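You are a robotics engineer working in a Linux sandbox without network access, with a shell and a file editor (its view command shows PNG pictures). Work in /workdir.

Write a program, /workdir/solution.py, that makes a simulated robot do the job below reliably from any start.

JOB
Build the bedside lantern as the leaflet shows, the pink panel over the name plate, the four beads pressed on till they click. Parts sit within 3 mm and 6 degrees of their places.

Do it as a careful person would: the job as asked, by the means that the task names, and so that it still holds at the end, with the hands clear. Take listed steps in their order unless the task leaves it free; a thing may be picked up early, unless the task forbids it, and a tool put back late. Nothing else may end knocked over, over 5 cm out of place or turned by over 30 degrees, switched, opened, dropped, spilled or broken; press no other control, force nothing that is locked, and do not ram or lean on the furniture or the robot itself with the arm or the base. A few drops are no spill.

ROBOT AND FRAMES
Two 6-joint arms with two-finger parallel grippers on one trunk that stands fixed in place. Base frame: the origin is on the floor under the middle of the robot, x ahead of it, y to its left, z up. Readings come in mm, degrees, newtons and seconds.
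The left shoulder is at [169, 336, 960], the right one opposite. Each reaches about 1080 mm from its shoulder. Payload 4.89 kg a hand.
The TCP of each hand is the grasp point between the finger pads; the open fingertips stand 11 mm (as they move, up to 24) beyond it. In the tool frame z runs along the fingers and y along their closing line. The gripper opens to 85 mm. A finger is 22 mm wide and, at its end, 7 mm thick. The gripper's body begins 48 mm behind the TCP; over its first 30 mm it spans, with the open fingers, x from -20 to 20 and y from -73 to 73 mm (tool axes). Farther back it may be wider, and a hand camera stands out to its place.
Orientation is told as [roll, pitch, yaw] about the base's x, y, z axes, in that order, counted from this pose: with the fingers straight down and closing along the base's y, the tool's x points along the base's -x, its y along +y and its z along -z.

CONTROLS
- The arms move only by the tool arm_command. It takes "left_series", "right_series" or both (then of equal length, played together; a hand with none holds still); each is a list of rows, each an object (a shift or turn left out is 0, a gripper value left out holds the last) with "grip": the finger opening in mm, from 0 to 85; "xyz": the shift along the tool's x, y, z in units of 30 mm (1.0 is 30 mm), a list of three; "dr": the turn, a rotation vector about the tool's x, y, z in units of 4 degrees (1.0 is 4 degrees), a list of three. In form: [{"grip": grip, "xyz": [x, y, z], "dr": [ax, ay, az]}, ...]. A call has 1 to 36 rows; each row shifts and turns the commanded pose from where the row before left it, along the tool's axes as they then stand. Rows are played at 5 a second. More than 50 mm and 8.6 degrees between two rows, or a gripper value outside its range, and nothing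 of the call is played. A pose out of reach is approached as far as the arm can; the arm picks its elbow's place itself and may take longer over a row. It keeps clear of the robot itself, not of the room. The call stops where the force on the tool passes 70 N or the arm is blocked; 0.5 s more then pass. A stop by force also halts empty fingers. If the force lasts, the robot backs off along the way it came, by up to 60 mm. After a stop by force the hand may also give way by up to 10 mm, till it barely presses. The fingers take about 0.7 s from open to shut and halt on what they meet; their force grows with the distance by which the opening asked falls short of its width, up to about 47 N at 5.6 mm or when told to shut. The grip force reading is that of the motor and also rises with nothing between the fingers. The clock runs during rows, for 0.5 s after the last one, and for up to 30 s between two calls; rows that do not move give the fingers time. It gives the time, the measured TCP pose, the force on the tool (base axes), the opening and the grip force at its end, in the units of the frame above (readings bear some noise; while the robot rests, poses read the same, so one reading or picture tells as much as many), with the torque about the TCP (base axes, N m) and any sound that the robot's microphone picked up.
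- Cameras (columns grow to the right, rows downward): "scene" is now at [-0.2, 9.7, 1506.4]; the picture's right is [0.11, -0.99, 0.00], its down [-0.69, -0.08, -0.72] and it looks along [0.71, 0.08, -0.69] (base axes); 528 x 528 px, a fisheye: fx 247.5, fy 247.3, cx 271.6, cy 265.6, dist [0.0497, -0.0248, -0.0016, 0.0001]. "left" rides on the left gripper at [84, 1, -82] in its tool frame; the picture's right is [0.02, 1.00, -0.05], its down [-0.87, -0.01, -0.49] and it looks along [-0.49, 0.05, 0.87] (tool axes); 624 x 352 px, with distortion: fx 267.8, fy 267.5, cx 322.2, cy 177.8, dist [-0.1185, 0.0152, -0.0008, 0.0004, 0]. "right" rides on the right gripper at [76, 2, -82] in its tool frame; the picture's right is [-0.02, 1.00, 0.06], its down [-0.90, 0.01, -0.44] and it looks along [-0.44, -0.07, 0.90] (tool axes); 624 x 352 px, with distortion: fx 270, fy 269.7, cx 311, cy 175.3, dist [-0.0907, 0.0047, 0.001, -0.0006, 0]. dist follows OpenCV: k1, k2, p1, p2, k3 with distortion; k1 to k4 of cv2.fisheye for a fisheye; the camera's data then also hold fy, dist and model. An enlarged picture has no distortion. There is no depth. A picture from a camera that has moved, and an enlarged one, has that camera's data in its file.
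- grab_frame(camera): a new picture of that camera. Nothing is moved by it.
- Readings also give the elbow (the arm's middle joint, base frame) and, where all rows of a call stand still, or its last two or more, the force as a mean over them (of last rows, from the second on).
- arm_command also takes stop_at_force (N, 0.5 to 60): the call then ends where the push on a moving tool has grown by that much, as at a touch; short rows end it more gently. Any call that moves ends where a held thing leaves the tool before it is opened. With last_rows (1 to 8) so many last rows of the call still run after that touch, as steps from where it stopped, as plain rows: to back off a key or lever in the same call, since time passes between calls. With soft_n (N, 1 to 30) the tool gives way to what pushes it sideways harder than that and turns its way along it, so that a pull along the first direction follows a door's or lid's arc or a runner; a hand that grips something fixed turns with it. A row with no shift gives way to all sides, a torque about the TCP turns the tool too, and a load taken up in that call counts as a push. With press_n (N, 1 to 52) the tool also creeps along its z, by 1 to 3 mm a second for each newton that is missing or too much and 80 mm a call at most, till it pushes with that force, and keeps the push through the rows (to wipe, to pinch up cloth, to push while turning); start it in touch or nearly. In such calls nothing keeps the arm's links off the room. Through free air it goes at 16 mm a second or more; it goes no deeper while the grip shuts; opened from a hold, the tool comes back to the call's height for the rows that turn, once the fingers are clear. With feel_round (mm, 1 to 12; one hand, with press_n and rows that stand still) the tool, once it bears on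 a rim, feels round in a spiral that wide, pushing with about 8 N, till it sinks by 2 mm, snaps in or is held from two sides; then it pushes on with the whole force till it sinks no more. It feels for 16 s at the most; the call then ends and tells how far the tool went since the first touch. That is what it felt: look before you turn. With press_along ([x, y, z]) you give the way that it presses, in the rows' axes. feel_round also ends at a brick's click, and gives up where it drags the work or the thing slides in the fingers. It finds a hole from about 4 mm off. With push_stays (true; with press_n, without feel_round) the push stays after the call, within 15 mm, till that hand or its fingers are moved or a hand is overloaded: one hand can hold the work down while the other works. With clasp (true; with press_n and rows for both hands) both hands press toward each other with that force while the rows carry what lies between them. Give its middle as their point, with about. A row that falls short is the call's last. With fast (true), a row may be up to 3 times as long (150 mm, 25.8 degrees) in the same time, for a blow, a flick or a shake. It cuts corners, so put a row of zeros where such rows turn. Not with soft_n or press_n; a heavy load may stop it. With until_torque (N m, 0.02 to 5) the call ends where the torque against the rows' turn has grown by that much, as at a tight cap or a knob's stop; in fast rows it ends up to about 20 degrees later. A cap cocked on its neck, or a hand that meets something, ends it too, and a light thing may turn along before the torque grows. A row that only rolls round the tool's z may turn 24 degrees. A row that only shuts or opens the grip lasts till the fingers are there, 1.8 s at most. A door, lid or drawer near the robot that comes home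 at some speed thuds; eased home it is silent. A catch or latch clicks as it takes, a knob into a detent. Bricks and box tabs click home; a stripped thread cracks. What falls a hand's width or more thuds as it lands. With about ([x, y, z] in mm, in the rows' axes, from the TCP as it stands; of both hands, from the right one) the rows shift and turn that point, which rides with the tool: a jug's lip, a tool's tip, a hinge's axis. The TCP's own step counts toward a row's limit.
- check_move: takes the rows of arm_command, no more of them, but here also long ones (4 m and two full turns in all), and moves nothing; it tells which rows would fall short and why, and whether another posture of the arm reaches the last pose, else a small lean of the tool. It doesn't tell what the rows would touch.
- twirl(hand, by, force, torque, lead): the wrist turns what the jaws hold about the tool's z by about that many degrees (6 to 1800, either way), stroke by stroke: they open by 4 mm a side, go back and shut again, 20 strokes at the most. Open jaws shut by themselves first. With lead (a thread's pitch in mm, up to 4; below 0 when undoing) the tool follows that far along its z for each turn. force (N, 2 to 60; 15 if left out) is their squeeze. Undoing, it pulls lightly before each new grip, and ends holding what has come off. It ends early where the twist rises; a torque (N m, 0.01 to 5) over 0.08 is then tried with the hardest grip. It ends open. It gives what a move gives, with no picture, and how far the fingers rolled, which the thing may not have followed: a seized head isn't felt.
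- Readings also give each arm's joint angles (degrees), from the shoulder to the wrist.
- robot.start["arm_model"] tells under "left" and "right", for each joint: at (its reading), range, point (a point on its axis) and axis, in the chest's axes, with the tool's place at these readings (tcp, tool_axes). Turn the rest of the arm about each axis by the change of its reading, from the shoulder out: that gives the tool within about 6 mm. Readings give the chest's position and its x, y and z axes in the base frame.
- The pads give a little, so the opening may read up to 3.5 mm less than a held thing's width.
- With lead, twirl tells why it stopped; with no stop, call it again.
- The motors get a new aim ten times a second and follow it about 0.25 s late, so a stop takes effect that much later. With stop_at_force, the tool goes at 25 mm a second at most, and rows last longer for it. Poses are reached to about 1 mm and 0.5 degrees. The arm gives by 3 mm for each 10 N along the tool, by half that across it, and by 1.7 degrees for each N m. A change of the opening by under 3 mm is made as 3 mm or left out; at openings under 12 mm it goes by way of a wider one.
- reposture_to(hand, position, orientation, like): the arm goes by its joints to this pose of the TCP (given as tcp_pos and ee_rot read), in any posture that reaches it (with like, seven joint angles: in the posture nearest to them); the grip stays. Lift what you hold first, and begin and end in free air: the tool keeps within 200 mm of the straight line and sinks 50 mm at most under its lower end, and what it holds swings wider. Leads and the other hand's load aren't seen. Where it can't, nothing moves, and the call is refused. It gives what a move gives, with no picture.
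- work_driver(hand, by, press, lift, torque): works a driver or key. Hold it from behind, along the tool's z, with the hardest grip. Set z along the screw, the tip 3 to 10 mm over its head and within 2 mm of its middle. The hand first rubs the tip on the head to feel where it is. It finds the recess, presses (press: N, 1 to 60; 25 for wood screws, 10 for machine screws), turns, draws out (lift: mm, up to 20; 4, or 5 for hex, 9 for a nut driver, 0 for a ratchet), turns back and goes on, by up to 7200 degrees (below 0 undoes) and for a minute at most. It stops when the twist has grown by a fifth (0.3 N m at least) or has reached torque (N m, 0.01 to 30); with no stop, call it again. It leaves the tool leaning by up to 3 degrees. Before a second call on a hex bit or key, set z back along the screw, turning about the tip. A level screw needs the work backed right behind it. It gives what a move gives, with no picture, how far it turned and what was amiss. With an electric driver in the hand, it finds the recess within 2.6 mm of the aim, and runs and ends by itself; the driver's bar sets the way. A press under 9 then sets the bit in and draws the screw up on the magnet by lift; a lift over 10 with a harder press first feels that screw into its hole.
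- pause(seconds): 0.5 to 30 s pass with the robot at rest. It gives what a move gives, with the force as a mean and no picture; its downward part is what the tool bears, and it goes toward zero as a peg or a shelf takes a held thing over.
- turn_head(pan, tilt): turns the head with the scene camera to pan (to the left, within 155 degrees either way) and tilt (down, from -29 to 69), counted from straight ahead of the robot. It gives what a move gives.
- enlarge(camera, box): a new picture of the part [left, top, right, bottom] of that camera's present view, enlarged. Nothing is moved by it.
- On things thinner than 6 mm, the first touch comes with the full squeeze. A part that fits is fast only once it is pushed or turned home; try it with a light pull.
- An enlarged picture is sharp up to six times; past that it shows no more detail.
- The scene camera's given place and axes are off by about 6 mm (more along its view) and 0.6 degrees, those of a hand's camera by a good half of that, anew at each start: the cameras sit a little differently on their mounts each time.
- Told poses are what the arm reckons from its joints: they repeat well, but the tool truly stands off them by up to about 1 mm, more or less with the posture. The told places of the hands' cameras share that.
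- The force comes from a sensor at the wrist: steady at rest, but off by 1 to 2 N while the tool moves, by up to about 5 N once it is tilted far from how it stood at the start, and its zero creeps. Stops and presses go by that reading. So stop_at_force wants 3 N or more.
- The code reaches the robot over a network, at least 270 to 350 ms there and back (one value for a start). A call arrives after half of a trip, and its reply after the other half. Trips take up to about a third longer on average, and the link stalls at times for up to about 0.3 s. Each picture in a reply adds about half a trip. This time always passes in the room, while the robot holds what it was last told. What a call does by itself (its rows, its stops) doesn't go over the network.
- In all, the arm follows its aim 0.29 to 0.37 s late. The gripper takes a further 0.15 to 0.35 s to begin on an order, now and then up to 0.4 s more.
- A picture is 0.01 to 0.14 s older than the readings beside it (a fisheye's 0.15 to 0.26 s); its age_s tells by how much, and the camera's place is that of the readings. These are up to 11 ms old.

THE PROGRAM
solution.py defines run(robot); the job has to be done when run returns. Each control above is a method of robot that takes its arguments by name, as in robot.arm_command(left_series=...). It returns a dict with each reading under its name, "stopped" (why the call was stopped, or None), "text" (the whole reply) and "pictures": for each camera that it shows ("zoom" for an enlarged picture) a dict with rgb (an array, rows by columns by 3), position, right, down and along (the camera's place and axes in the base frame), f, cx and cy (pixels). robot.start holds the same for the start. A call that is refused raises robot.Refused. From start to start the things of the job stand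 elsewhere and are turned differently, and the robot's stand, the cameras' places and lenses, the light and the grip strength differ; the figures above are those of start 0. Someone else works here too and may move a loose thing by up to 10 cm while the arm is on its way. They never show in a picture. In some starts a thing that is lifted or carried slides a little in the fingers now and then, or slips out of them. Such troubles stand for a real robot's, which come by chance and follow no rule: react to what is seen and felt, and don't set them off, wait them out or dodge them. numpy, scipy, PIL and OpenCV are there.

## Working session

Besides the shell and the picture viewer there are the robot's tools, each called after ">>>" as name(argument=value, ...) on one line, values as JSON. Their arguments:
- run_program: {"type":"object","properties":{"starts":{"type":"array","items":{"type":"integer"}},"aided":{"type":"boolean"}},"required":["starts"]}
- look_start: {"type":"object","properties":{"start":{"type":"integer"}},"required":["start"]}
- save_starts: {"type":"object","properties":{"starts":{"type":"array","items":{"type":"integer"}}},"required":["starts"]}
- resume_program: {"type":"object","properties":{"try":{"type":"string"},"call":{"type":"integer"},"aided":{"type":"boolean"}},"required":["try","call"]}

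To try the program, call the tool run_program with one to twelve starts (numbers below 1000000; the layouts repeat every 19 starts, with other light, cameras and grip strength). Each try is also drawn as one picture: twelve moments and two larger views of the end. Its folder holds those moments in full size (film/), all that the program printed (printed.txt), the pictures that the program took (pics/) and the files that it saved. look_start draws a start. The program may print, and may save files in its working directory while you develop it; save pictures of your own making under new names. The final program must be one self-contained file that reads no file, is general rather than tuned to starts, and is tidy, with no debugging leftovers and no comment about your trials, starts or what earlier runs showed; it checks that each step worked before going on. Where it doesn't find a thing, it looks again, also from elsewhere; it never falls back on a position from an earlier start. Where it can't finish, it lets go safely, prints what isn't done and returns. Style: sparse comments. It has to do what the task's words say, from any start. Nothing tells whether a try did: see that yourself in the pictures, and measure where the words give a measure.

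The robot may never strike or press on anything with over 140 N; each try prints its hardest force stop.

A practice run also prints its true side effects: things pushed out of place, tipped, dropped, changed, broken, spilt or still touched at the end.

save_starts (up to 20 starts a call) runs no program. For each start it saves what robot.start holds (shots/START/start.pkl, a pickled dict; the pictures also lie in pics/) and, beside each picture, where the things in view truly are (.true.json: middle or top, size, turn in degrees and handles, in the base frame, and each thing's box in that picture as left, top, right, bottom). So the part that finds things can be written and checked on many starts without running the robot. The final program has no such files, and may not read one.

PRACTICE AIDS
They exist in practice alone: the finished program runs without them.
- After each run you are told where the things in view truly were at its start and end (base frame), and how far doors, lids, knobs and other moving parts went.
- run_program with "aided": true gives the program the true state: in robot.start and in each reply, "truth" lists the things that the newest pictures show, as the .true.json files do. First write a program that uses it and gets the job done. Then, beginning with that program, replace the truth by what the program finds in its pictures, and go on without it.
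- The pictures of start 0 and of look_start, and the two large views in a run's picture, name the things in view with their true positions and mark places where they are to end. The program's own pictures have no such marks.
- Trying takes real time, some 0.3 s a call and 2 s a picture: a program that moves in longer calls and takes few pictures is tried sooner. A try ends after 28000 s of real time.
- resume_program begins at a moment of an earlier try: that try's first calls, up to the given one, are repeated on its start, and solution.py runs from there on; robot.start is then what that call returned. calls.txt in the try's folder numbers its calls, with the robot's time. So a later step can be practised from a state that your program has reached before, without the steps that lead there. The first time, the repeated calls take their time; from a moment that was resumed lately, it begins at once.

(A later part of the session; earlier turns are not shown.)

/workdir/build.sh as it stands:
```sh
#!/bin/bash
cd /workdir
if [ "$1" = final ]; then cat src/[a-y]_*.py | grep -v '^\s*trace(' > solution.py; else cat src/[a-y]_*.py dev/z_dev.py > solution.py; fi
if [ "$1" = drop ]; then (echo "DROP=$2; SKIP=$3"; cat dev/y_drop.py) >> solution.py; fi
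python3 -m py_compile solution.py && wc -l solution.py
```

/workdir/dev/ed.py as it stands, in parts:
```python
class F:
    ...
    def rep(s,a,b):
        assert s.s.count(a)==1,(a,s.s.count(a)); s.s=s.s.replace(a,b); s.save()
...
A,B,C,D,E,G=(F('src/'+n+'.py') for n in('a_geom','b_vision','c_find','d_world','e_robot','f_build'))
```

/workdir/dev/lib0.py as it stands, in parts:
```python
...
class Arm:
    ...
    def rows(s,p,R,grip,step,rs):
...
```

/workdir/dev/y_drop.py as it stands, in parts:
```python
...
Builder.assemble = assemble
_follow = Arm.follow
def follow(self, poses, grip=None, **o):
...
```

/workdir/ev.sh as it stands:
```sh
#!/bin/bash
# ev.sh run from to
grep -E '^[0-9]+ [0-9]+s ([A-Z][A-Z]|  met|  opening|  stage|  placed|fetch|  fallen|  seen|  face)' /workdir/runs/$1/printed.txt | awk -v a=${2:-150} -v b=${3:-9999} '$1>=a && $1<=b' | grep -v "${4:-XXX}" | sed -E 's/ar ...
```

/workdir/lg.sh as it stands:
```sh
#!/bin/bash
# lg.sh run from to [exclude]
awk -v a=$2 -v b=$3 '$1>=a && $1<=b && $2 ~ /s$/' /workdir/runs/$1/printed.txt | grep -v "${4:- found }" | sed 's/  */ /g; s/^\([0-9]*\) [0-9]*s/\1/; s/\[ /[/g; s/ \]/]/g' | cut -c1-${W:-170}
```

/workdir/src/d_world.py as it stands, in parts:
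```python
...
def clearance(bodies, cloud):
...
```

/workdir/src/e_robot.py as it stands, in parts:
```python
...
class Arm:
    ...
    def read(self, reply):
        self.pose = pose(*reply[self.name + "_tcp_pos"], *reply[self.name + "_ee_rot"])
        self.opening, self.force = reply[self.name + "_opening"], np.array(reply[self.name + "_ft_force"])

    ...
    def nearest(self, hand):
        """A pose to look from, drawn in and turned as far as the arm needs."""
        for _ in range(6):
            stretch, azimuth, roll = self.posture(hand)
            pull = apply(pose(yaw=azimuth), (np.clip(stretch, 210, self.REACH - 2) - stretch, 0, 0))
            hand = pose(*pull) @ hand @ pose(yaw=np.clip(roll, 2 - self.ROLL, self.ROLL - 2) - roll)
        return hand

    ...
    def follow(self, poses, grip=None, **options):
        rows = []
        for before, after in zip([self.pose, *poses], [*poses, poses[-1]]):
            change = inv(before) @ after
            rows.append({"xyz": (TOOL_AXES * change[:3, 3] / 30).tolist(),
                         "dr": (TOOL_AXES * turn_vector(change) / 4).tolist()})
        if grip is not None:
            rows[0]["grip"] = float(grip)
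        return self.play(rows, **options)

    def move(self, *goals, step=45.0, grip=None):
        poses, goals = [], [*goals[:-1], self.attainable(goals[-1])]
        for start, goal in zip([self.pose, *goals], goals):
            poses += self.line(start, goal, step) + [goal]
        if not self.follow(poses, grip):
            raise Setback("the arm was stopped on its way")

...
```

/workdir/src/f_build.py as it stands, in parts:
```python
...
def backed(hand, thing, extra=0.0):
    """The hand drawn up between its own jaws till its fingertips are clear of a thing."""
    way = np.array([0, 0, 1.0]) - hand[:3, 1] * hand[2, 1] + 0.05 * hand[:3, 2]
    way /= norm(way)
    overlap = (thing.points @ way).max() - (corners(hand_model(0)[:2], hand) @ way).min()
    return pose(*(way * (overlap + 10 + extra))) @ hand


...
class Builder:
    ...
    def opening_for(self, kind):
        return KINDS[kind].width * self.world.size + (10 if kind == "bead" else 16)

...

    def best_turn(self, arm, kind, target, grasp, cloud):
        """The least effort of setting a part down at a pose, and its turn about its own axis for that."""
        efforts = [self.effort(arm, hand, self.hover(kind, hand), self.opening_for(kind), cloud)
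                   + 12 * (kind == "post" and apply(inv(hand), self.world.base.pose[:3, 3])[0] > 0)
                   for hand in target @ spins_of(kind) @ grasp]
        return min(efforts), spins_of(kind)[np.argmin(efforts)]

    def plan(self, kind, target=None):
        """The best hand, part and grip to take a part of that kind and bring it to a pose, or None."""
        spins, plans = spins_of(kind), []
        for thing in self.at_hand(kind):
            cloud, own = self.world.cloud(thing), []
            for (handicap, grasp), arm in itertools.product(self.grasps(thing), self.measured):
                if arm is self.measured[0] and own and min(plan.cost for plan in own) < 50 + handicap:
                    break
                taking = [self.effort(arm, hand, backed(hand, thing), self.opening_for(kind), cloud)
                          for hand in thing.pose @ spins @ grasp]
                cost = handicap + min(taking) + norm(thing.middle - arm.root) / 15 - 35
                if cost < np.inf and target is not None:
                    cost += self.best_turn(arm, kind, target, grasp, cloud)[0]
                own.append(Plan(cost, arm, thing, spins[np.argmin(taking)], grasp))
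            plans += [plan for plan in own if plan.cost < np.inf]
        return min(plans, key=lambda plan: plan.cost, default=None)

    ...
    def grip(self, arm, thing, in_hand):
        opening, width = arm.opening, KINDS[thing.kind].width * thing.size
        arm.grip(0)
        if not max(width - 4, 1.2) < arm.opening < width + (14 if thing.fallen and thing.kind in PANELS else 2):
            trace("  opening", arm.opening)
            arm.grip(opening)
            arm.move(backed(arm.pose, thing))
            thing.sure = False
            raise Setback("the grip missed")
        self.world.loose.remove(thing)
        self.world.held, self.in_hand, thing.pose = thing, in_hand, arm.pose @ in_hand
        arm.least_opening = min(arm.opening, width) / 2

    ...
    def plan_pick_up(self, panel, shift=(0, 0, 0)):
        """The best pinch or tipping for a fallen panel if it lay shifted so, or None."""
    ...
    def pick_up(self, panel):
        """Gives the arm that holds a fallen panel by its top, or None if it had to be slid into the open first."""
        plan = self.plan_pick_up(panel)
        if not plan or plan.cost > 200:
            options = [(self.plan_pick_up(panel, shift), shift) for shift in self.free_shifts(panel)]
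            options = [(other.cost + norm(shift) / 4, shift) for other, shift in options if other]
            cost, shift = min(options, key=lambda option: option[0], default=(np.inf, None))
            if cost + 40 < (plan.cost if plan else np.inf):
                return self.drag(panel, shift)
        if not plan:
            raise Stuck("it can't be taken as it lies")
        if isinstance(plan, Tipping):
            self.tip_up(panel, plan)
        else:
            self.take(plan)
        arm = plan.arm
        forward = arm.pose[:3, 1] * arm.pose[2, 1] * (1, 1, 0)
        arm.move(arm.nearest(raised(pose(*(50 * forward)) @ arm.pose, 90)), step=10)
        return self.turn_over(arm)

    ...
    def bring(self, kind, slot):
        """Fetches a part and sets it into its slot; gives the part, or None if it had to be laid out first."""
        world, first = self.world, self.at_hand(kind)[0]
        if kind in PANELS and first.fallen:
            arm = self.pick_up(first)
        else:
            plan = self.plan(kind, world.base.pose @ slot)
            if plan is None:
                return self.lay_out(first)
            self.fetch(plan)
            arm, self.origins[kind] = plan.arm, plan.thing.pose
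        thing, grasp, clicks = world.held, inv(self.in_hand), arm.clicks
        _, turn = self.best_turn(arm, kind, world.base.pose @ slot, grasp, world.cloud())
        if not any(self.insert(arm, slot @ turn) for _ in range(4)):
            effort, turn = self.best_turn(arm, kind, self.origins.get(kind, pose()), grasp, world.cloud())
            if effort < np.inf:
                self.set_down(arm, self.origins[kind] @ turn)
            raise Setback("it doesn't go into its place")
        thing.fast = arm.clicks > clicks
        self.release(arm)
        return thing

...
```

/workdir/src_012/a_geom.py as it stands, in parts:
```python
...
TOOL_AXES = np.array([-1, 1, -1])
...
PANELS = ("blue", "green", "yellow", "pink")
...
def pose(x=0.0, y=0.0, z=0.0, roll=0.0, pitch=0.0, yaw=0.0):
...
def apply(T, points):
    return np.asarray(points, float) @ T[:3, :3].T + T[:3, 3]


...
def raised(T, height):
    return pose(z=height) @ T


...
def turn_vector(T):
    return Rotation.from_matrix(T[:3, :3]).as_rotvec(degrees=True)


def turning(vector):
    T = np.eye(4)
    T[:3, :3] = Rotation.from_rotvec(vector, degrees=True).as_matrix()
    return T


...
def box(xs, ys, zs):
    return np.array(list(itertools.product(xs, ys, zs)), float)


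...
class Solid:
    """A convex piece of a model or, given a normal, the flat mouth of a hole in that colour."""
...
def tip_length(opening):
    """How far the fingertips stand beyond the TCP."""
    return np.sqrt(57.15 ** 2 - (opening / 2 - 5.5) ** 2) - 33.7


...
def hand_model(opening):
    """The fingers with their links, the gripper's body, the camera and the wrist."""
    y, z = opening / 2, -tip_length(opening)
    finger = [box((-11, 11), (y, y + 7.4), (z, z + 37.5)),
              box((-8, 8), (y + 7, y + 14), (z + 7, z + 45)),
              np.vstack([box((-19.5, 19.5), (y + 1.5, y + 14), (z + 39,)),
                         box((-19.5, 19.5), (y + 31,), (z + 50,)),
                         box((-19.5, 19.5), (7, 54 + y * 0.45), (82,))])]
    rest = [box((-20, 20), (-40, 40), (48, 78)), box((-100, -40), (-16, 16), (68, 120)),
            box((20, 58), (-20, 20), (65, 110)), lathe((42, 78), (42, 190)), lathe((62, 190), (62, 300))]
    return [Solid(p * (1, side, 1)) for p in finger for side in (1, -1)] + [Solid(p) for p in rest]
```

```bash
cd /workdir && cat src/b_vision.py; cat dev/ed.py; cat exp.sh; cat ov.py | head -50
```

```text
# Vision

def camera_pose(picture):
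    T = np.eye(4)
    left, _, right = np.linalg.svd(np.c_[picture["right"], picture["down"], picture["along"]])
    T[:3, :3], T[:3, 3] = left @ right, picture["position"]
    return T


def ramp(values, middle, width):
    return np.clip((values - middle) / width + 0.5, 0, 1)


def sample(image, pixels):
    """The image's values at an array of pixel positions; zero outside."""
    flat = np.clip(pixels.reshape(-1, 2), -9, 9999).astype(np.float32)
    padded = np.pad(flat, ((0, 1024 - len(flat) % 1024), (0, 0))).reshape(-1, 1024, 2)
    values = cv2.remap(image, padded, None, cv2.INTER_LINEAR)
    return values.reshape(-1, *image.shape[2:])[:len(flat)].reshape(pixels.shape[:-1] + image.shape[2:])


class View:
    """An undistorted picture with its camera's pose and the bodies that stand in front of it."""

    def __init__(self, picture, camera, blockers=()):
        self.picture, self.camera, self.blockers = picture, camera, list(blockers)
        self.told = camera_pose(picture)
        self.focal, self.middle = picture["f"], np.array([picture["cx"], picture["cy"]])
        self.extent = np.array(picture["rgb"].shape[1::-1])
        self.refresh()

    def refresh(self):
        self.pose = self.told @ self.camera.correction
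        self.eye, self.inverse = self.pose[:3, 3], inv(self.pose)
        self.rgb = (self.picture["rgb"] / self.camera.gains).astype(np.float32)
        self.hsv = cv2.cvtColor(cv2.GaussianBlur(self.rgb, (0, 0), 0.8) / 255, cv2.COLOR_RGB2HSV)
        self.masks = {}

    def project(self, points):
        local = apply(self.inverse, points)
        return self.middle + self.focal * local[..., :2] / np.maximum(local[..., 2:], 5.0)

    def on_level(self, pixels, height):
        rays = np.c_[(pixels - self.middle) / self.focal, np.ones(len(pixels))] @ self.pose[:3, :3].T
        return self.eye + rays * ((height - self.eye[2]) / np.minimum(rays[:, 2:], -1e-3))

    def shows(self, pixels):
        return ((pixels > 4) & (pixels < self.extent - 5)).all(-1)

    def pixel_size(self, points):
        return np.maximum(apply(self.inverse, points)[..., 2], 5.0) / self.focal

    def mask(self, colour):
        """How well each pixel fits a colour, from 0 to 1."""
        if colour not in self.masks:
            hue, saturation, value = np.moveaxis(self.hsv, 2, 0)
            hue = hue - self.camera.hue_shift * ramp(-abs(wrap(hue - 20)), -40, 50)
            if colour == "wax":
                mask = ramp(-saturation, -0.33, 0.1) * ramp(value, 0.18, 0.1)
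            elif colour == "pad":
                mask = ramp(-value, -0.5, 0.2) * (1 - self.mask("wood"))
            elif colour == "flame":
                mask = ramp(-abs(wrap(hue - 40)), -17, 6) * ramp(saturation, 0.5, 0.15)
            else:
                low, high, least = COLOURS[colour]
                off = abs(wrap(hue - (low + high) / 2))
                mask = ramp(-off, (low - high) / 2, 6) * ramp(saturation, least, max(least / 3, 0.06))
                mask *= ramp(saturation * value, 0.022, 0.02)
            self.masks[colour] = mask.astype(np.float32)
        return self.masks[colour]

    def colour_at(self, colour, points):
        return sample(self.mask(colour), self.project(points))


class Outline:
    """Points on the visible contours of a model, in the model's frame."""

    def __init__(self, view, model, T, blockers=(), spacing=5.0):
        self.view, self.model, self.swell = view, model, 0.0
        eye = apply(inv(T), view.eye)
        points, tangents, owners = [np.zeros((0, 3))], [np.zeros((0, 3))], [np.zeros(0, int)]
        for index, solid in enumerate(model):
            if solid.colour is None or not self.faces(solid, eye):
                continue
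            pixels = view.project(apply(T, solid.points)).astype(np.float32)
            ring = cv2.convexHull(pixels, returnPoints=False)[:, 0]
            ring = ring if solid.normal is None else ring[::-1]
            after = np.roll(ring, -1)
            lengths = norm(pixels[after] - pixels[ring], axis=1) + 1e-6
            count = int(np.clip(lengths.sum() / spacing, 12, 900 / spacing))
            shares = lengths ** (0.4 if len(solid.points) == 8 else 1)
            ends = np.cumsum(shares)
            along = (np.arange(count) + 0.5) / count * ends[-1]
            side = np.searchsorted(ends, along)
            steps = solid.points[after[side]] - solid.points[ring[side]]
            found = solid.points[after[side]] - steps * ((ends[side] - along) / shares[side])[:, None]
            free = np.ones(count, bool)
            for other in model:
                if other is not solid and other.normal is None:
                    blends = solid.normal is None and other.colour == solid.colour
                    free &= ~other.hides(eye, found + blends * (found - eye), -0.25)
            points.append(found[free])
            tangents.append(steps[free] / (norm(steps[free], axis=1, keepdims=True) + 1e-9))
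            owners.append(np.full(free.sum(), index))
        points, tangents, owners = np.vstack(points), np.vstack(tangents), np.concatenate(owners)
        weights = np.array([solid.weight for solid in model])[owners]
        world = apply(T, points)
        seen = view.shows(view.project(world))
        for other_model, other_pose in [*view.blockers, *blockers]:
            back = inv(other_pose)
            for solid in other_model:
                if solid.normal is None and seen.any():
                    seen[seen] = ~solid.hides(apply(back, view.eye), apply(back, world[seen]), 0.8)
        self.visible = weights[seen].sum() / max(weights.sum(), 1e-6)
        self.points, self.tangents = points[seen], tangents[seen]
        self.owners, self.weights = owners[seen], weights[seen]
        outward = np.cross(self.tangents, self.points - eye)
        self.outward = outward / (norm(outward, axis=1, keepdims=True) + 1e-9)

    @staticmethod
    def faces(solid, eye):
        if solid.normal is None:
            return True
        sight = eye - solid.centre
        return sight[2] > 0 if solid.normal[2] else sight @ solid.normal > 0.8 * norm(sight[:2]) + 15

    def scores(self, poses, depth):
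        """For each pose: how well the model's colours fill the contour and end at it."""
        total, weight, factor = np.zeros(len(poses)), 1e-6, 1.0
        for index, solid in enumerate(self.model):
            points, outward = self.points[self.owners == index], self.outward[self.owners == index]
            if solid.normal is not None or not len(points):
                continue
            if solid.colour == "wax":
                inner = np.vstack([points + share * (solid.centre - points) for share in (0.2, 0.4, 0.6)])
                factor = ramp(self.view.colour_at("wax", apply_all(poses, inner)).mean(1), 0.75, 0.3)
                continue
            inside, outside = (self.view.colour_at(solid.colour, apply_all(poses, points + way * outward)).sum(1)
                               for way in (-depth, depth))
            total += solid.weight * (inside - outside)
            weight += solid.weight * len(points)
        return factor * total / weight

    def snap(self, T, reach):
        """Finds the picture's edge across the contour at each point, within reach (mm)."""
        view, world = self.view, apply(T, self.points)
        pixels = view.project(world)
        along = view.project(apply(T, self.points + 0.1 * self.tangents)) - pixels
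        along /= norm(along, axis=1, keepdims=True) + 1e-9
        self.across = np.c_[along[:, 1], -along[:, 0]]
        self.grain = view.pixel_size(world)
        self.span = np.clip(reach / self.grain, 2.5, 70)
        sheen = {colour: max(4, int(depth / self.grain.mean())) for colour, depth in SHEEN.items()}
        steps = np.arange(-int(self.span.max()) - max(sheen.values()) - 2, int(self.span.max()) + 7)
        line = pixels[:, None] + self.across[:, None] * steps[:, None]
        profile = np.mean([sample(view.rgb, line + k * along[:, None]) for k in (-2, -1, 0, 1, 2)], 0)
        slope = gaussian_filter1d(profile, 1.0, axis=1, order=1)
        strength = norm(slope, axis=2) * view.shows(line)
        fitness = np.zeros_like(strength)
        for index, solid in enumerate(self.model):
            own = self.owners == index
            if own.any():
                colour = sample(view.mask(solid.colour), line[own])
                inside = np.max([np.roll(colour, k, 1) for k in range(2, sheen.get(solid.colour, 4) + 1, 2)], 0)
                if solid.dark:
                    fitness[own] = inside * (slope[own].sum(2) < 0)
                elif solid.normal is not None or solid.colour in ("wax", "pad"):
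                    fitness[own] = inside
                else:
                    fitness[own] = inside * (1 - 0.8 * np.roll(colour, -3, 1))
        peak = (strength >= np.roll(strength, 1, 1)) & (strength > np.roll(strength, -1, 1))
        quality = np.sqrt(np.clip(strength - 1.2, 0, 25)) * fitness * peak
        near = np.clip(1 - 0.5 * (steps / self.span[:, None]) ** 2, 0, 1) * (abs(steps) <= self.span[:, None])
        rows, best = np.arange(len(pixels)), (quality * near)[:, 1:-1].argmax(1) + 1
        before, top, after = (strength[rows, best + k] for k in (-1, 0, 1))
        shift = np.clip(0.5 * (before - after) / np.minimum(before - 2 * top + after, -1e-6), -1, 1)
        self.edges = pixels + self.across * (steps[best] + shift)[:, None]
        self.trust = np.clip(quality[rows, best] / 1.8, 0, 1) * (near[rows, best] > 0)

    def misses(self, T):
        return ((self.view.project(apply(T, self.points)) - self.edges) * self.across).sum(1)

    def support(self, T, owner=None):
        """The share of the visible contour, or of one solid's, that lies on a fitting edge."""
        own = self.weights * (1 if owner is None else self.owners == owner)
        if np.count_nonzero(own) < 4:
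            return 0.0
        close = abs(self.misses(T) + self.swell) < np.maximum(1.2, 0.5 / self.grain)
        return float((close * self.trust) @ own / own.sum())


def fit(items, spread, reach=5.0):
    """Fits numbers, each within about its spread of zero, so that the models meet their edges.

    An item is (view, model, function from the numbers to the model's pose, blockers).
    Gives the numbers and the items' outlines.
    """
    spread = np.asarray(spread, float)
    x, free = np.zeros(len(spread)), np.flatnonzero(spread)
    for distance in (reach, 0.7 * reach, 0.4 * reach, min(0.25 * reach, 1.5), 0.6):
        outlines = [Outline(view, model, place(x), blockers) for view, model, place, blockers in items]
        used = [(o, item[2]) for o, item in zip(outlines, items) if len(o.points)]
        if not used:
            break
        for outline, place in used:
            outline.snap(place(x), distance)

        def misses(numbers):
            return np.concatenate([o.misses(place(numbers)) for o, place in used])

        trust = np.concatenate([o.trust * o.weights * min(1, 40 / o.weights.sum()) for o, _ in used])
        span = np.concatenate([o.span for o, _ in used])
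        noise = np.concatenate([np.maximum(1.0, 0.25 / o.grain) for o, _ in used])
        start = misses(x)
        slopes = np.array([misses(x + 0.01 * spread * (np.arange(len(x)) == i)) - start for i in free]).T * 100
        swells = [(SWELL + SHEEN.get(o.model[-1].colour, 0) / 10) / o.grain for o, _ in used]
        slopes = np.c_[slopes, block_diag(*swells).T]
        step, sofar = np.zeros(slopes.shape[1]), np.pad(x[free] / spread[free], (0, len(used)))
        for tolerance in (1, 0.5, 0.3, 0.2, 0.15, 0.15):
            weight = trust / noise ** 2 / (1 + ((start + slopes @ step) / (0.3 + tolerance * span)) ** 2)
            step = -np.linalg.solve(slopes.T @ (slopes * weight[:, None]) + np.eye(len(step)),
                                    slopes.T @ (start * weight) + sofar)
        x[free] += step[:len(free)] * spread[free]
        for (outline, _), swell, amount in zip(used, swells, step[len(free):]):
            outline.swell = swell * np.clip(amount, -2, 2)
    return x, outlines
class F:
    def __init__(s,p): s.p='/workdir/'+p; s.s=open(s.p).read()
    def rep(s,a,b):
        assert s.s.count(a)==1,(a,s.s.count(a)); s.s=s.s.replace(a,b); s.save()
    def between(s,a,b,new):
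        i=s.s.index(a); j=s.s.index(b,i); s.s=s.s[:i]+new+s.s[j:]; s.save()
    def save(s): open(s.p,'w').write(s.s)
A,B,C,D,E,G=(F('src/'+n+'.py') for n in('a_geom','b_vision','c_find','d_world','e_robot','f_build'))
#!/bin/bash
cd /workdir; cat src/[a-e]_*.py dev/x_head.py - > solution.py; python3 -m py_compile solution.py
exec(open('/workdir/dev/off.py').read())
# ov.py ncols scale run call call ... run call ...
ims=[]
for a in sys.argv[3:]:
    if '_' in a: R=Run(a); name=a; continue
    i=max(j for j in R.files if j<=int(a)); v=R.view(i); im=draw(v,[])
    for P in v.log.get('ov',[]):
        for x,y,k in P:
            if max(abs(x),abs(y))<3000: cv2.circle(im,(int(x*16),int(y*16)),13,(0,255,0) if k>.6 else (0,255,255) if k>.15 else (255,0,255),-1,cv2.LINE_AA,shift=4)
    cv2.putText(im,name[4:]+' %d'%i,(3,14),0,.5,(255,255,0),1); ims.append(im)
show(ims,int(sys.argv[1]),float(sys.argv[2]))
```

```bash
cd /workdir && python3 ov.py 3 0.7 013_start80 239 246 250 275 279 330
```

```text
(no output)
```

View /workdir/m.jpg

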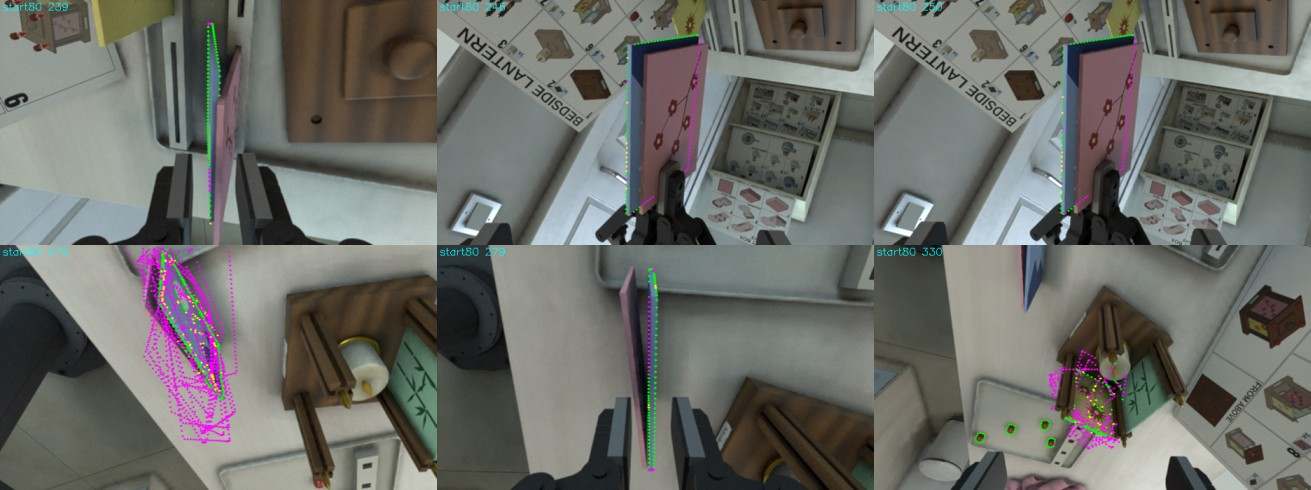

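```bash
cd /workdir && ./ev.sh 013_start107 150 420 "  seen"
```

```text
157 SLIPPED blue [705.6 63.8 1026.]
170 fallen blue [0.9] [704.2, 71.2, 787.3], [-0.1, -0.1, 0.9] | err [-0.7 0.2 0.3] tilt 13
170 fetch blue left cost 17 [710.2 81.9 732.2] yaw -30 lean 13/0
182 face [-0.0 0.0 -0.7 0.0] 0.7 | err [-0.1 0.9 -0.2] tilt 45
194 placed [0. -0.1 0.] tilt 0.2 | err [-0.8 -0.2 0.3] tilt 0
194 fetch green left cost 23 [781.2 203.4 738.5] yaw 83 lean 3/0
203 SLIPPED green [703.1 118.4 1025.5]
216 fallen green [0.8] [741.4 , 222.1, 792.5], [-0.1, 0.0, 0.9] | err [-0.6 1.1 0.5] tilt 9
216 fetch green left cost 107 [750.3 221.8 736.8] yaw 84 lean 31/0
229 face [-2.5 -0.8 -2.0 -1.9] 0.9 | err [0.5 2.1 -1.2] tilt 47
237 RETRY green 50.1
240 LANTERN LOST
248 SETBACK green the lantern can't be found
248 SET DOWN green [821.9 -80.4 733.5] [-0.0 0.0 1.]
263 fallen green [0.9] [783.3, -122.3 , 739.6], [0.0, 0.9, -0.0] | err [-0.6 -0.3 0.6] tilt 84
263 fetch green right cost 127 [785.5 -66.1 734.3] yaw -3 lean 37/0
274 face [-0.5 0.0 -6.3 -0.1] 0.9 | err [0.1 -0.8 -0.3] tilt 45
277 LANTERN LOST
285 SETBACK green the lantern can't be found
285 SET DOWN green [820.0 -80.4 732.1] [-0. 0.0 1.]
291 GAVE UP green: the lantern can't be found
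291 fetch yellow left cost 20 [790.6 308.6 738.5] yaw 83 lean 4/0
293 SETBACK yellow it isn't where it was seen
299 fallen yellow [0.9] [852.2 , 290.7, 750.6], [-0.6, -0.7, 0.2] | err [-0.8 0.7 -0.3] tilt 103
305 fallen yellow [0.9] [852.4, 290.3, 751.3], [-0.6, -0.7, 0.2] | err [-0.5 0.3 0.3] tilt 103
305 fetch yellow left cost 120 [888.4 331.6 737.7] yaw 142 lean 38/0
311 SETBACK yellow the fingers met something
318 fallen yellow [0.9] [854.9, 295.5, 750.4], [0.6, 0.7, -0.2] | err [-1.0 0.5 0.4] tilt 104
318 fetch yellow left cost 125 [819.8 253.7 764.3] yaw 142 lean 38/170
325 SETBACK yellow the fingers met something
332 fallen yellow [0.9] [856.2, 297.4, 750.6], [0.6, 0.7, -0.2] | err [-0.7 0.4 0.6] tilt 104
332 fetch yellow left cost 124 [821.6 255.2 764.6] yaw 143 lean 38/170
339 SETBACK yellow the fingers met something
346 fallen yellow [1.] [858.1, 301.0, 750.3], [-0.6 , -0.7, 0.2] | err [-0.8 1.0 0.3] tilt 104
346 fetch yellow left cost 131 [892.1 343.7 736.2] yaw -25 lean 55/22
357 face [1.9 -0.0 -4.8 -3.2] 0.5 | err [4.2 9.2 5.4] tilt 153
361 face [2.4 -0.0 -5.6 -2.2] 0.5 | err [3.9 8.9 6.6] tilt 154
365 face [2.4 -0.0 -6.3 -1.6] 0.5 | err [2.9 9.1 6.3] tilt 154
369 face [2.4 -0.0 -6.8 -1.0] 0.5 | err [3. 9.0 6.3] tilt 154
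373 face [2.2 0.0 -7.1 -0.7] 0.6 | err [1.9 6.1 -1.0] tilt 154
375 SLIPPED yellow [682.2 -12.7 1074.5]
382 fallen yellow [0.5] None
388 fallen yellow [0.5] None
394 fallen yellow [0.5] None
400 fallen yellow [0.5] None
407 fallen yellow [0.5] None
413 fallen yellow [0.5] None
420 fallen yellow [0.5] None
```

```bash
cd /workdir && W=150 ./lg.sh 013_start107 229 250 | head -30; python3 ov.py 3 0.7 013_start107 220 229 233 240 244 309 322 350 357
```

```text
229 face [-2.59 -0.87 -2.04 -1.91] 0.91 | err [0.55 2.18 -1.27] tilt 47
232 held [3.08 -3.63 -21.35] [-0.67 0.01 0.43] 0.63/0.70 | err [-2.03 0.94 -21.3] tilt 0
232 lantern 0.71 [0.3 -1.15 -0.04 0. 0. -1.89] ba0.4/0.77 ca0.8/0.67 po0.8/0.73 po0.9/0.80 po0.9/0.45 po0.9/0.72 bl0.3/1.00
235 aimed [-0.08 0. 119.22] | err [-1.07 1.12 -0.09] tilt 0
237 inserted short 50.1 [-2.4 -2.8 1.6]
237 RETRY green 50.1
240 held [0.16 -0.95 1.06] [-0.11 0.02 0.11] 0.35/0.35 | err [-6.75 -8.49 -28.1] tilt 15
240 lantern 0.10 [-0.26 0.39 -0.01 0. 0. 0.42] ba0.3/0.01 ca0.8/0.04 po0.7/0.47 po0.9/0.02 po0.9/0.00 po0.9/0.01 bl0.3/0.15
240 LANTERN LOST
248 lantern 0.07 [0.1 -0.14 -0.03 0. 0. -0.27] ba0.4/0.24 ca0.8/0.07 po0.8/0.02 po0.8/0.02 po0.7/0.01 po0.9/0.02 bl0.2/0.00
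248 lantern 0.31 [0.01 -3.63 -0.03 0. 0. 0.03] ba0.3/0.37 ca0.9/0.37 po0.7/0.37 po0.8/0.55 po0.4/0.02 po0.9/0.07 bl0.2/0.22
248 lantern 0.13 [-1.09 -0.12 -0.01 0. 0. -0.01] ba0.3/0.42 ca0.7/0.17 po0.7/0.00 po0.5/0.00 po0.1/0.04 po0.8/0.00 bl0.2/0.00
248 SETBACK green the lantern can't be found
248 SET DOWN green [821.96 -80.4 733.58] [-0.03 0.01 1.]
```

View /workdir/m.jpg

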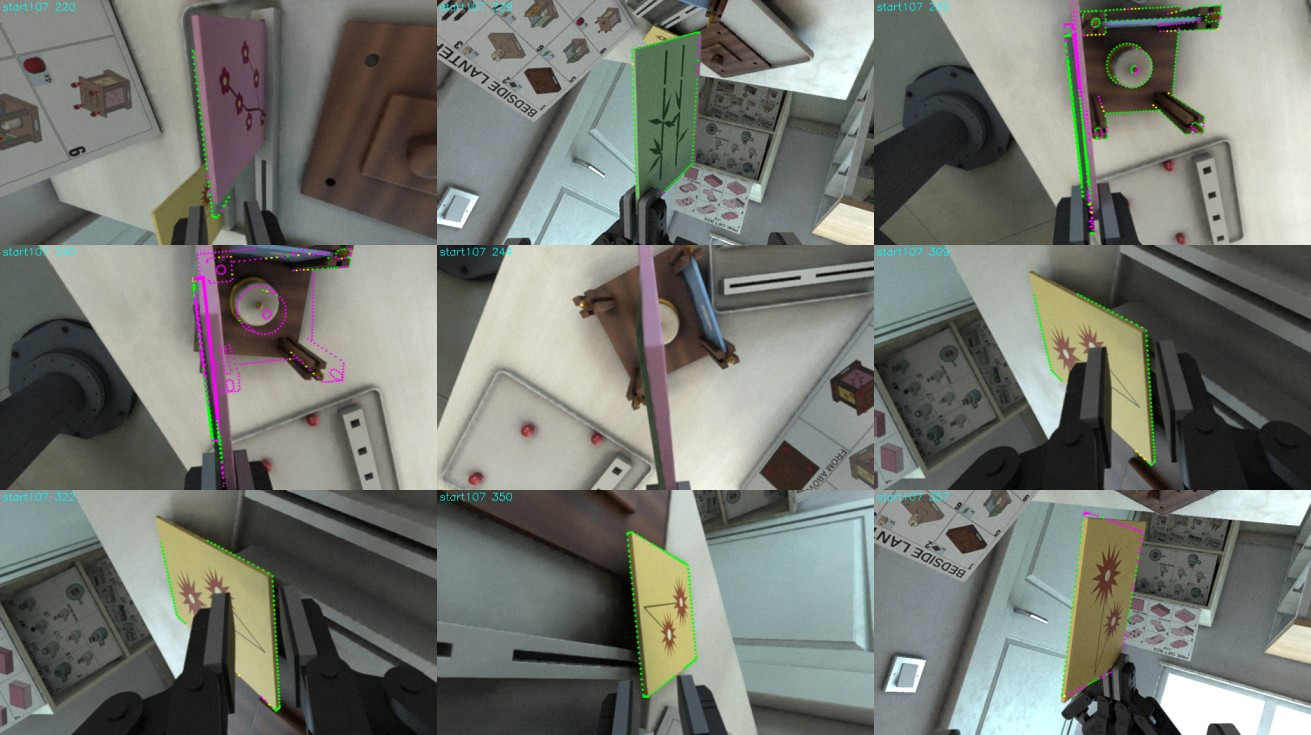

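```bash
cd /workdir && cp -r src src_013 && python3 - <<'E'
exec(open('dev/ed.py').read())
G.rep("""            arm = self.pick_up(first)
""","""            arm = self.pick_up(first)
            if arm is None:
                return None
""")
A.rep('''    return [Solid(p * (1, side, 1)) for p in finger for side in (1, -1)] + [Solid(p) for p in rest]
''','''    return [Solid(p * (1, side, 1)) for p in finger for side in (1, -1)] + [Solid(p) for p in rest]


@functools.lru_cache(None)
def bite(opening):
    """The space that the pads sweep as they shut."""
    return [Solid(box((-11, 11), (-opening / 2, opening / 2), np.array([0, 37.5]) - tip_length(opening)))]
''')
G.rep("""                taking = [self.effort(arm, hand, backed(hand, thing), self.opening_for(kind), cloud)
                          for hand in thing.pose @ spins @ grasp]
""","""                taking = [self.taking(arm, hand, thing, cloud) for hand in thing.pose @ spins @ grasp]
""")
G.rep('''    def best_turn(self''','''    def taking(self, arm, hand, thing, cloud):
        """The effort of gripping a part so; infinite if the jaws would catch something else too."""
        opening = self.opening_for(thing.kind)
        effort = self.effort(arm, hand, backed(hand, thing), opening, cloud)
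        return effort if effort < np.inf and clearance([(bite(opening), hand)], cloud) > -0.5 else np.inf

    def best_turn(self''')
E.rep("""            change = inv(before) @ after
            rows.append({"xyz": (TOOL_AXES * change[:3, 3] / 30).tolist(),
                         "dr": (TOOL_AXES * turn_vector(change) / 4).tolist()})
""","""            change = inv(before) @ after
            count = int(max(norm(change[:3, 3]) / 49.5, norm(turn_vector(change)) / 8.55)) + 1
            turn = turn_vector(change) / count
            rows += [{"xyz": (TOOL_AXES * apply(turning(-done * turn), change[:3, 3]) / 30 / count).tolist(),
                      "dr": (TOOL_AXES * turn / 4).tolist()} for done in range(count)]
""")
G.rep("""        arm.grip(0)
        if not max(width - 4, 1.2) < arm.opening < width + (14 if thing.fallen and thing.kind in PANELS else 2):
""","""        askew = thing.kind in PANELS and abs(arm.pose[:3, 1] @ thing.pose[:3, 1]) < 0.97
        arm.grip(0)
        if not max(width - 4, 1.2) < arm.opening < width + (14 if askew else 2):
""")
G.rep("""        arm = plan.arm
        forward = arm.pose[:3, 1] * arm.pose[2, 1] * (1, 1, 0)
        arm.move(arm.nearest(raised(pose(*(50 * forward)) @ arm.pose, 90)), step=10)
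""","""        # A steep panel is drawn out along itself; a flat one swings up about its far edge.
        arm = plan.arm
        forward = arm.pose[:3, 1] * arm.pose[2, 1] * (1, 1, 0) * (-100 if steep else 50)
        arm.move(arm.nearest(raised(pose(*forward) @ arm.pose, 90)), step=10)
""")
G.rep("""        plan = self.plan_pick_up(panel)
        if not plan or plan.cost > 200:""","""        plan, steep = self.plan_pick_up(panel), abs(panel.pose[2, 1]) < 0.6
        if not plan or plan.cost > 200:""")
s=open('dev/y_drop.py').read()
open('dev/y_drop.py','w').write(s[:s.index('_follow = Arm.follow')])
E
./build.sh drop "('post','bead','candle','roof')" "PANELS"; grep -l "SLIPPED" runs/0{08,09,10,11}_*/printed.txt | xargs grep -h -B3 "^[0-9]* [0-9]*s SLIPPED" | cut -c1-150
```

```text
2058 solution.py
206 455s fetch yellow left cost 1 [472.76 415.45 737.81] yaw 100 lean 2/0
210 466s   seen [472.37 415.49 738.65] [ 2.63 -0.03  0.  ] 1.00 | err [ 1.04 -0.06  1.61] tilt 3
215 485s     says ['heard: thud', 'stopped in row 26 (left hand): the held thing left the tool; the commanded pose is now the measured one']
215 485s SLIPPED yellow [ 686.3  161.1 1027.3]
--
208 450s fetch yellow left cost 13 [621.18  81.01 756.1 ] yaw -99 lean 3/0
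212 458s   seen [621.42  81.69 757.33] [ 2.77 -0.05  0.  ] 0.91 | err [-0.09  1.25  1.55] tilt 3
217 469s     says ['stopped in row 5 (left hand): the held thing left the tool; the commanded pose is now the measured one']
217 469s SLIPPED yellow [ 627.1   81.5 1016.8]
```

>>> run_program(starts=[20,23,25,12,13,14,16,0,3,5,7,8], aided=true)

```text
start 20: the program ran to its end; ended at 1416 s after 564 calls; force stops 0; side effects: ln candle on the floor; picture: runs/020_start20/film.png
truly, at the start (base frame, mm): lantern base middle [646.0, 92.0, 751.0], turned 146.0 degrees; battery candle middle [588.0, 239.0, 772.0], turned 36.0 degrees; corner post middle [697.0, 419.0, 819.0], turned 95.0 degrees; corner post middle [701.0, 366.0, 819.0], turned -88.0 degrees; corner post middle [706.0, 312.0, 819.0], turned 95.0 degrees; corner post middle [711.0, 259.0, 819.0], turned -174.0 degrees; yellow lantern panel middle [705.0, -127.0, 796.0], turned -66.0 degrees; pink lantern panel middle [733.0, -235.0, 798.0], turned -69.0 degrees; green lantern panel middle [780.0, -218.0, 798.0], turned -69.0 degrees; blue lantern panel middle [742.0, -115.0, 798.0], turned -69.0 degrees; lantern roof middle [610.0, -232.0, 754.0], turned 105.0 degrees; roof bead middle [539.0, 391.0, 747.0], turned -31.0 degrees; roof bead middle [652.0, 320.0, 747.0], turned -118.0 degrees; roof bead middle [518.0, 253.0, 747.0], turned -147.0 degrees; roof bead middle [489.0, 402.0, 747.0], turned -168.0 degrees; lantern post tray middle [616.0, 331.0, 747.0], turned -85.0 degrees
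truly, at the end (base frame, mm): lantern base middle [647.0, 93.0, 751.0], turned 147.0 degrees; battery candle middle [731.0, -607.0, 16.0], turned 70.0 degrees; corner post middle [579.0, 79.0, 822.0], turned -124.0 degrees; corner post middle [661.0, 25.0, 822.0], turned 147.0 degrees; corner post middle [715.0, 107.0, 822.0], turned 147.0 degrees; corner post middle [633.0, 162.0, 822.0], turned 56.0 degrees; yellow lantern panel middle [705.0, -127.0, 796.0], turned -66.0 degrees; pink lantern panel middle [733.0, -235.0, 798.0], turned -69.0 degrees; green lantern panel middle [780.0, -218.0, 798.0], turned -69.0 degrees; blue lantern panel middle [741.0, -116.0, 798.0], turned -69.0 degrees; lantern roof middle [646.0, 93.0, 897.0], turned 147.0 degrees; roof bead middle [633.0, 162.0, 897.0], turned 40.0 degrees; roof bead middle [661.0, 25.0, 897.0], turned -151.0 degrees; roof bead middle [579.0, 79.0, 897.0], turned -166.0 degrees; roof bead middle [715.0, 107.0, 897.0], turned -158.0 degrees


































































































































































































































































































































































































































































































































































































































































































































































































































































































































































































































































































































































































































































































































































































































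
































































































































































































































































































































































































































































































































66 SLIPPED candle [671.1  82.1 830.8]; 119 SETBACK candle it can't be found; 179 SETBACK candle it can't be found; 179 GAVE UP candle: it can't be found; 189 SLIPPED post [ 613.1  190.5 1048.8]; 227 SLIPPED post [ 696.9  276.5 1049.2]; 263 SLIPPED post [ 710.8  282.3 1047.7]; 301 SLIPPED post [647.2 181.1 920.1]; 343 SLIPPED roof [673.6 131.2 966.7]; 385 SLIPPED bead [562.2 234.7 956.4]; 404 LANTERN LOST; 418 REVIEW post; 433 SLIPPED bead [668.1  21.4 974.6]; 473 SLIPPED bead [672.1 171.1 974.7]; 508 SLIPPED bead [639.7 156.9 939.9]; 541 LANTERN LOST; 545 LANTERN LOST; 549 LANTERN LOST; 561 RE cpu 173

start 23: the program ran to its end; ended at 776 s after 300 calls; force stops 0; side effects: none; picture: runs/020_start23/film.png
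truly, at the start (base frame, mm): lantern base middle [728.0, -44.0, 751.0], turned -109.0 degrees; battery candle middle [583.0, -212.0, 770.0], turned 85.0 degrees; corner post middle [725.0, -241.0, 815.0], turned 83.0 degrees; corner post middle [718.0, -291.0, 815.0], turned 83.0 degrees; corner post middle [711.0, -342.0, 815.0], turned -94.0 degrees; corner post middle [705.0, -392.0, 815.0], turned 83.0 degrees; yellow lantern panel middle [780.0, 157.0, 795.0], turned -95.0 degrees; pink lantern panel middle [743.0, 265.0, 795.0], turned -95.0 degrees; green lantern panel middle [733.0, 162.0, 795.0], turned -95.0 degrees; blue lantern panel middle [790.0, 261.0, 795.0], turned -95.0 degrees; lantern roof middle [644.0, 231.0, 754.0], turned 95.0 degrees; roof bead middle [653.0, -268.0, 747.0], turned 153.0 degrees; roof bead middle [581.0, -306.0, 747.0], turned 73.0 degrees; roof bead middle [513.0, -360.0, 747.0], turned -112.0 degrees; roof bead middle [677.0, -329.0, 747.0], turned 27.0 degrees; lantern panel tray middle [684.0, 218.0, 746.0], turned -95.0 degrees
truly, at the end (base frame, mm): lantern base middle [662.0, 16.0, 751.0], turned -109.0 degrees; battery candle middle [597.0, -62.0, 755.0], turned 29.0 degrees; corner post middle [725.0, -241.0, 815.0], turned 83.0 degrees; corner post middle [701.0, 113.0, 769.0], turned 156.0 degrees; corner post middle [722.0, 46.0, 818.0], turned -109.0 degrees; corner post middle [692.0, -44.0, 818.0], turned 71.0 degrees; yellow lantern panel middle [780.0, 157.0, 795.0], turned -95.0 degrees; pink lantern panel middle [743.0, 265.0, 795.0], turned -95.0 degrees; green lantern panel middle [732.0, 162.0, 795.0], turned -95.0 degrees; blue lantern panel middle [790.0, 261.0, 795.0], turned -95.0 degrees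; lantern roof middle [644.0, 231.0, 754.0], turned 95.0 degrees; roof bead middle [653.0, -269.0, 747.0], turned 153.0 degrees; roof bead middle [582.0, -307.0, 747.0], turned 73.0 degrees; roof bead middle [513.0, -360.0, 747.0], turned -112.0 degrees; roof bead middle [677.0, -329.0, 747.0], turned 27.0 degrees

















































































































































































































































































































































































































































































































































































































































































































































































































































































































































































































































































































































































































































































































































































































































































































































































































































































































































































































































































































































































































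21 SETBACK the base wasn't felt; 87 SLIPPED candle [667.6 -12.3 829.5]; 141 SETBACK candle it can't be found; 202 SETBACK candle it can't be found; 202 GAVE UP candle: it can't be found; 211 SLIPPED post [ 712.9 -130.8 1045.7]; 248 SLIPPED post [ 733.1 -108.4 1045.6]; 285 SLIPPED post [ 639.5   99.2 1044.6]; 299 SETBACK post it can't be taken as it lies; 299 SETBACK post it can't be taken as it lies; 299 GAVE UP post: it can't be taken as it lies; 300 END ['roof not fitted', 'bead not fitted', 'bead not fitted', 'bead not fitted', 'bead not fitted'] cpu 95

start 25: the program ran to its end; ended at 395 s after 158 calls; force stops 0; side effects: none; picture: runs/020_start25/film.png
truly, at the start (base frame, mm): lantern base middle [590.0, -45.0, 765.0], turned 153.0 degrees; battery candle middle [671.0, 246.0, 785.0], turned 163.0 degrees; corner post middle [734.0, 296.0, 830.0], turned 73.0 degrees; corner post middle [719.0, 246.0, 830.0], turned 73.0 degrees; corner post middle [704.0, 196.0, 830.0], turned 73.0 degrees; corner post middle [689.0, 146.0, 830.0], turned 73.0 degrees; yellow lantern panel middle [650.0, -383.0, 810.0], turned -118.0 degrees; pink lantern panel middle [701.0, -290.0, 810.0], turned -118.0 degrees; blue lantern panel middle [608.0, -360.0, 810.0], turned -118.0 degrees; green lantern panel middle [659.0, -267.0, 810.0], turned -118.0 degrees; lantern roof middle [545.0, -237.0, 768.0], turned 63.0 degrees; roof bead middle [617.0, 150.0, 761.0], turned 59.0 degrees; roof bead middle [520.0, 183.0, 761.0], turned 96.0 degrees; roof bead middle [644.0, 201.0, 761.0], turned -53.0 degrees; roof bead middle [555.0, 329.0, 761.0], turned -170.0 degrees; lantern post tray middle [630.0, 246.0, 760.0], turned -107.0 degrees
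truly, at the end (base frame, mm): lantern base middle [590.0, -45.0, 765.0], turned 153.0 degrees; battery candle middle [591.0, -45.0, 809.0], turned 122.0 degrees; corner post middle [823.0, 241.0, 757.0], turned -121.0 degrees; corner post middle [525.0, -66.0, 833.0], turned -117.0 degrees; corner post middle [704.0, 196.0, 830.0], turned 73.0 degrees; corner post middle [689.0, 146.0, 830.0], turned 73.0 degrees; yellow lantern panel middle [650.0, -383.0, 810.0], turned -118.0 degrees; pink lantern panel middle [701.0, -290.0, 810.0], turned -118.0 degrees; blue lantern panel middle [608.0, -360.0, 810.0], turned -118.0 degrees; green lantern panel middle [659.0, -267.0, 810.0], turned -118.0 degrees; lantern roof middle [545.0, -237.0, 768.0], turned 63.0 degrees; roof bead middle [617.0, 150.0, 761.0], turned 59.0 degrees; roof bead middle [520.0, 183.0, 761.0], turned 96.0 degrees; roof bead middle [644.0, 201.0, 761.0], turned -53.0 degrees; roof bead middle [555.0, 329.0, 761.0], turned -170.0 degrees; pink pyjama shorts middle [566.0, -575.0, 781.0], its own corners (two of the hem, then the upper outer ends) [[551.0, -619.0, 749.0], [681.0, -623.0, 749.0], [690.0, -519.0, 753.0], [545.0, -479.0, 750.0]], the middle of its top edge [643.0, -562.0, 749.0], 18% lying open







































































































































































































































































































































































































































































































































































































































































































































































































































































































































































































































































































































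






































































































































































































































































































































































































































































































































































































































































































































































































































































































































































































































































65 SLIPPED candle [608.5 -54.3 846.7]; 103 SLIPPED post [ 701.6  217.6 1061.1]; 144 SLIPPED post [ 683.9   87.5 1061.1]; 157 SETBACK post it can't be taken as it lies; 157 SETBACK post it can't be taken as it lies; 157 GAVE UP post: it can't be taken as it lies; 158 END ['roof not fitted', 'bead not fitted', 'bead not fitted', 'bead not fitted', 'bead not fitted'] cpu 49

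start 12: the program ran to its end; ended at 660 s after 267 calls; force stops 0; side effects: none; picture: runs/020_start12/film.png
truly, at the start (base frame, mm): lantern base middle [681.0, 8.0, 749.0], turned -24.0 degrees; battery candle middle [536.0, -277.0, 769.0], turned -58.0 degrees; corner post middle [732.0, -209.0, 814.0], turned 82.0 degrees; corner post middle [725.0, -260.0, 814.0], turned 82.0 degrees; corner post middle [718.0, -312.0, 814.0], turned 82.0 degrees; corner post middle [711.0, -364.0, 814.0], turned 82.0 degrees; yellow lantern panel middle [794.0, 310.0, 794.0], turned -96.0 degrees; pink lantern panel middle [735.0, 210.0, 794.0], turned -96.0 degrees; blue lantern panel middle [747.0, 315.0, 794.0], turned -96.0 degrees; green lantern panel middle [783.0, 204.0, 794.0], turned -96.0 degrees; lantern roof middle [634.0, 263.0, 752.0], turned 74.0 degrees; roof bead middle [681.0, -178.0, 745.0], turned 151.0 degrees; roof bead middle [645.0, -342.0, 745.0], turned -66.0 degrees; roof bead middle [538.0, -340.0, 745.0], turned 139.0 degrees; roof bead middle [583.0, -215.0, 745.0], turned 103.0 degrees; lantern post tray middle [637.0, -275.0, 744.0], turned -98.0 degrees
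truly, at the end (base frame, mm): lantern base middle [681.0, 9.0, 749.0], turned -23.0 degrees; battery candle middle [682.0, 9.0, 793.0], turned -47.0 degrees; corner post middle [738.0, -68.0, 741.0], turned 55.0 degrees; corner post middle [618.0, -17.0, 817.0], turned 67.0 degrees; corner post middle [656.0, 72.0, 817.0], turned 67.0 degrees; corner post middle [744.0, 34.0, 817.0], turned 157.0 degrees; yellow lantern panel middle [794.0, 310.0, 794.0], turned -96.0 degrees; pink lantern panel middle [735.0, 210.0, 794.0], turned -96.0 degrees; blue lantern panel middle [747.0, 315.0, 794.0], turned -96.0 degrees; green lantern panel middle [783.0, 204.0, 794.0], turned -96.0 degrees; lantern roof middle [634.0, 263.0, 752.0], turned 74.0 degrees; roof bead middle [694.0, -226.0, 745.0], turned 150.0 degrees; roof bead middle [644.0, -342.0, 745.0], turned -66.0 degrees; roof bead middle [538.0, -340.0, 745.0], turned 139.0 degrees; roof bead middle [583.0, -215.0, 745.0], turned 103.0 degrees; pink pyjama shorts middle [655.0, -593.0, 765.0], its own corners (two of the hem, then the upper outer ends) [[641.0, -637.0, 733.0], [771.0, -638.0, 733.0], [778.0, -534.0, 737.0], [632.0, -497.0, 734.0]], the middle of its top edge [732.0, -578.0, 733.0], 18% lying open




















































































































































































































































































































































































































































































































































































































































































































































































































































































































































































































































































































































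













































































































































































































































































































































































































































































































































































































































































































































































































































































































































































64 SLIPPED candle [702.8  17.2 829.7]; 103 SLIPPED post [753.9  56.5 914. ]; 150 SLIPPED post [ 702.3 -189.9 1045.5]; 186 SLIPPED post [ 660.1 -133.7 1024.2]; 227 SLIPPED post [726.7 -63.8 913. ]; 266 SETBACK post it can't be taken as it lies; 266 SETBACK post it can't be taken as it lies; 266 GAVE UP post: it can't be taken as it lies; 267 END ['roof not fitted', 'bead not fitted', 'bead not fitted', 'bead not fitted', 'bead not fitted'] cpu 71

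start 13: the program ran to its end; ended at 1249 s after 492 calls; force stops 0; side effects: none; picture: runs/020_start13/film.png
truly, at the start (base frame, mm): lantern base middle [701.0, -56.0, 765.0], turned 86.0 degrees; battery candle middle [729.0, -321.0, 786.0], turned -69.0 degrees; corner post middle [520.0, -378.0, 835.0], turned -104.0 degrees; corner post middle [533.0, -324.0, 835.0], turned -104.0 degrees; corner post middle [547.0, -270.0, 835.0], turned -104.0 degrees; corner post middle [561.0, -217.0, 835.0], turned -104.0 degrees; yellow lantern panel middle [676.0, 155.0, 813.0], turned 85.0 degrees; pink lantern panel middle [687.0, 268.0, 813.0], turned 85.0 degrees; green lantern panel middle [636.0, 272.0, 813.0], turned 85.0 degrees; blue lantern panel middle [625.0, 160.0, 813.0], turned 85.0 degrees; lantern roof middle [798.0, 201.0, 768.0], turned 176.0 degrees; roof bead middle [621.0, -333.0, 761.0], turned 132.0 degrees; roof bead middle [725.0, -421.0, 761.0], turned 97.0 degrees; roof bead middle [590.0, -317.0, 761.0], turned -120.0 degrees; roof bead middle [636.0, -407.0, 761.0], turned 76.0 degrees; lantern post tray middle [628.0, -320.0, 760.0], turned 76.0 degrees
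truly, at the end (base frame, mm): lantern base middle [669.0, 6.0, 765.0], turned 84.0 degrees; battery candle middle [670.0, 6.0, 812.0], turned 74.0 degrees; corner post middle [623.0, 62.0, 838.0], turned 173.0 degrees; corner post middle [612.0, -40.0, 838.0], turned 83.0 degrees; corner post middle [714.0, -51.0, 838.0], turned 84.0 degrees; corner post middle [725.0, 51.0, 838.0], turned 84.0 degrees; yellow lantern panel middle [676.0, 155.0, 813.0], turned 85.0 degrees; pink lantern panel middle [687.0, 268.0, 813.0], turned 85.0 degrees; green lantern panel middle [636.0, 272.0, 813.0], turned 85.0 degrees; blue lantern panel middle [625.0, 160.0, 813.0], turned 85.0 degrees; lantern roof middle [669.0, 6.0, 916.0], turned -96.0 degrees; roof bead middle [612.0, -40.0, 916.0], turned -160.0 degrees; roof bead middle [725.0, 51.0, 916.0], turned -171.0 degrees; roof bead middle [623.0, 62.0, 916.0], turned 178.0 degrees; roof bead middle [714.0, -51.0, 916.0], turned 87.0 degrees; pink pyjama shorts middle [598.0, -615.0, 780.0], its own corners (two of the hem, then the upper outer ends) [[579.0, -658.0, 748.0], [708.0, -674.0, 748.0], [727.0, -571.0, 752.0], [587.0, -518.0, 749.0]], the middle of its top edge [676.0, -609.0, 748.0], 18% lying open

































































































































































































































































































































































































































































































































































































































































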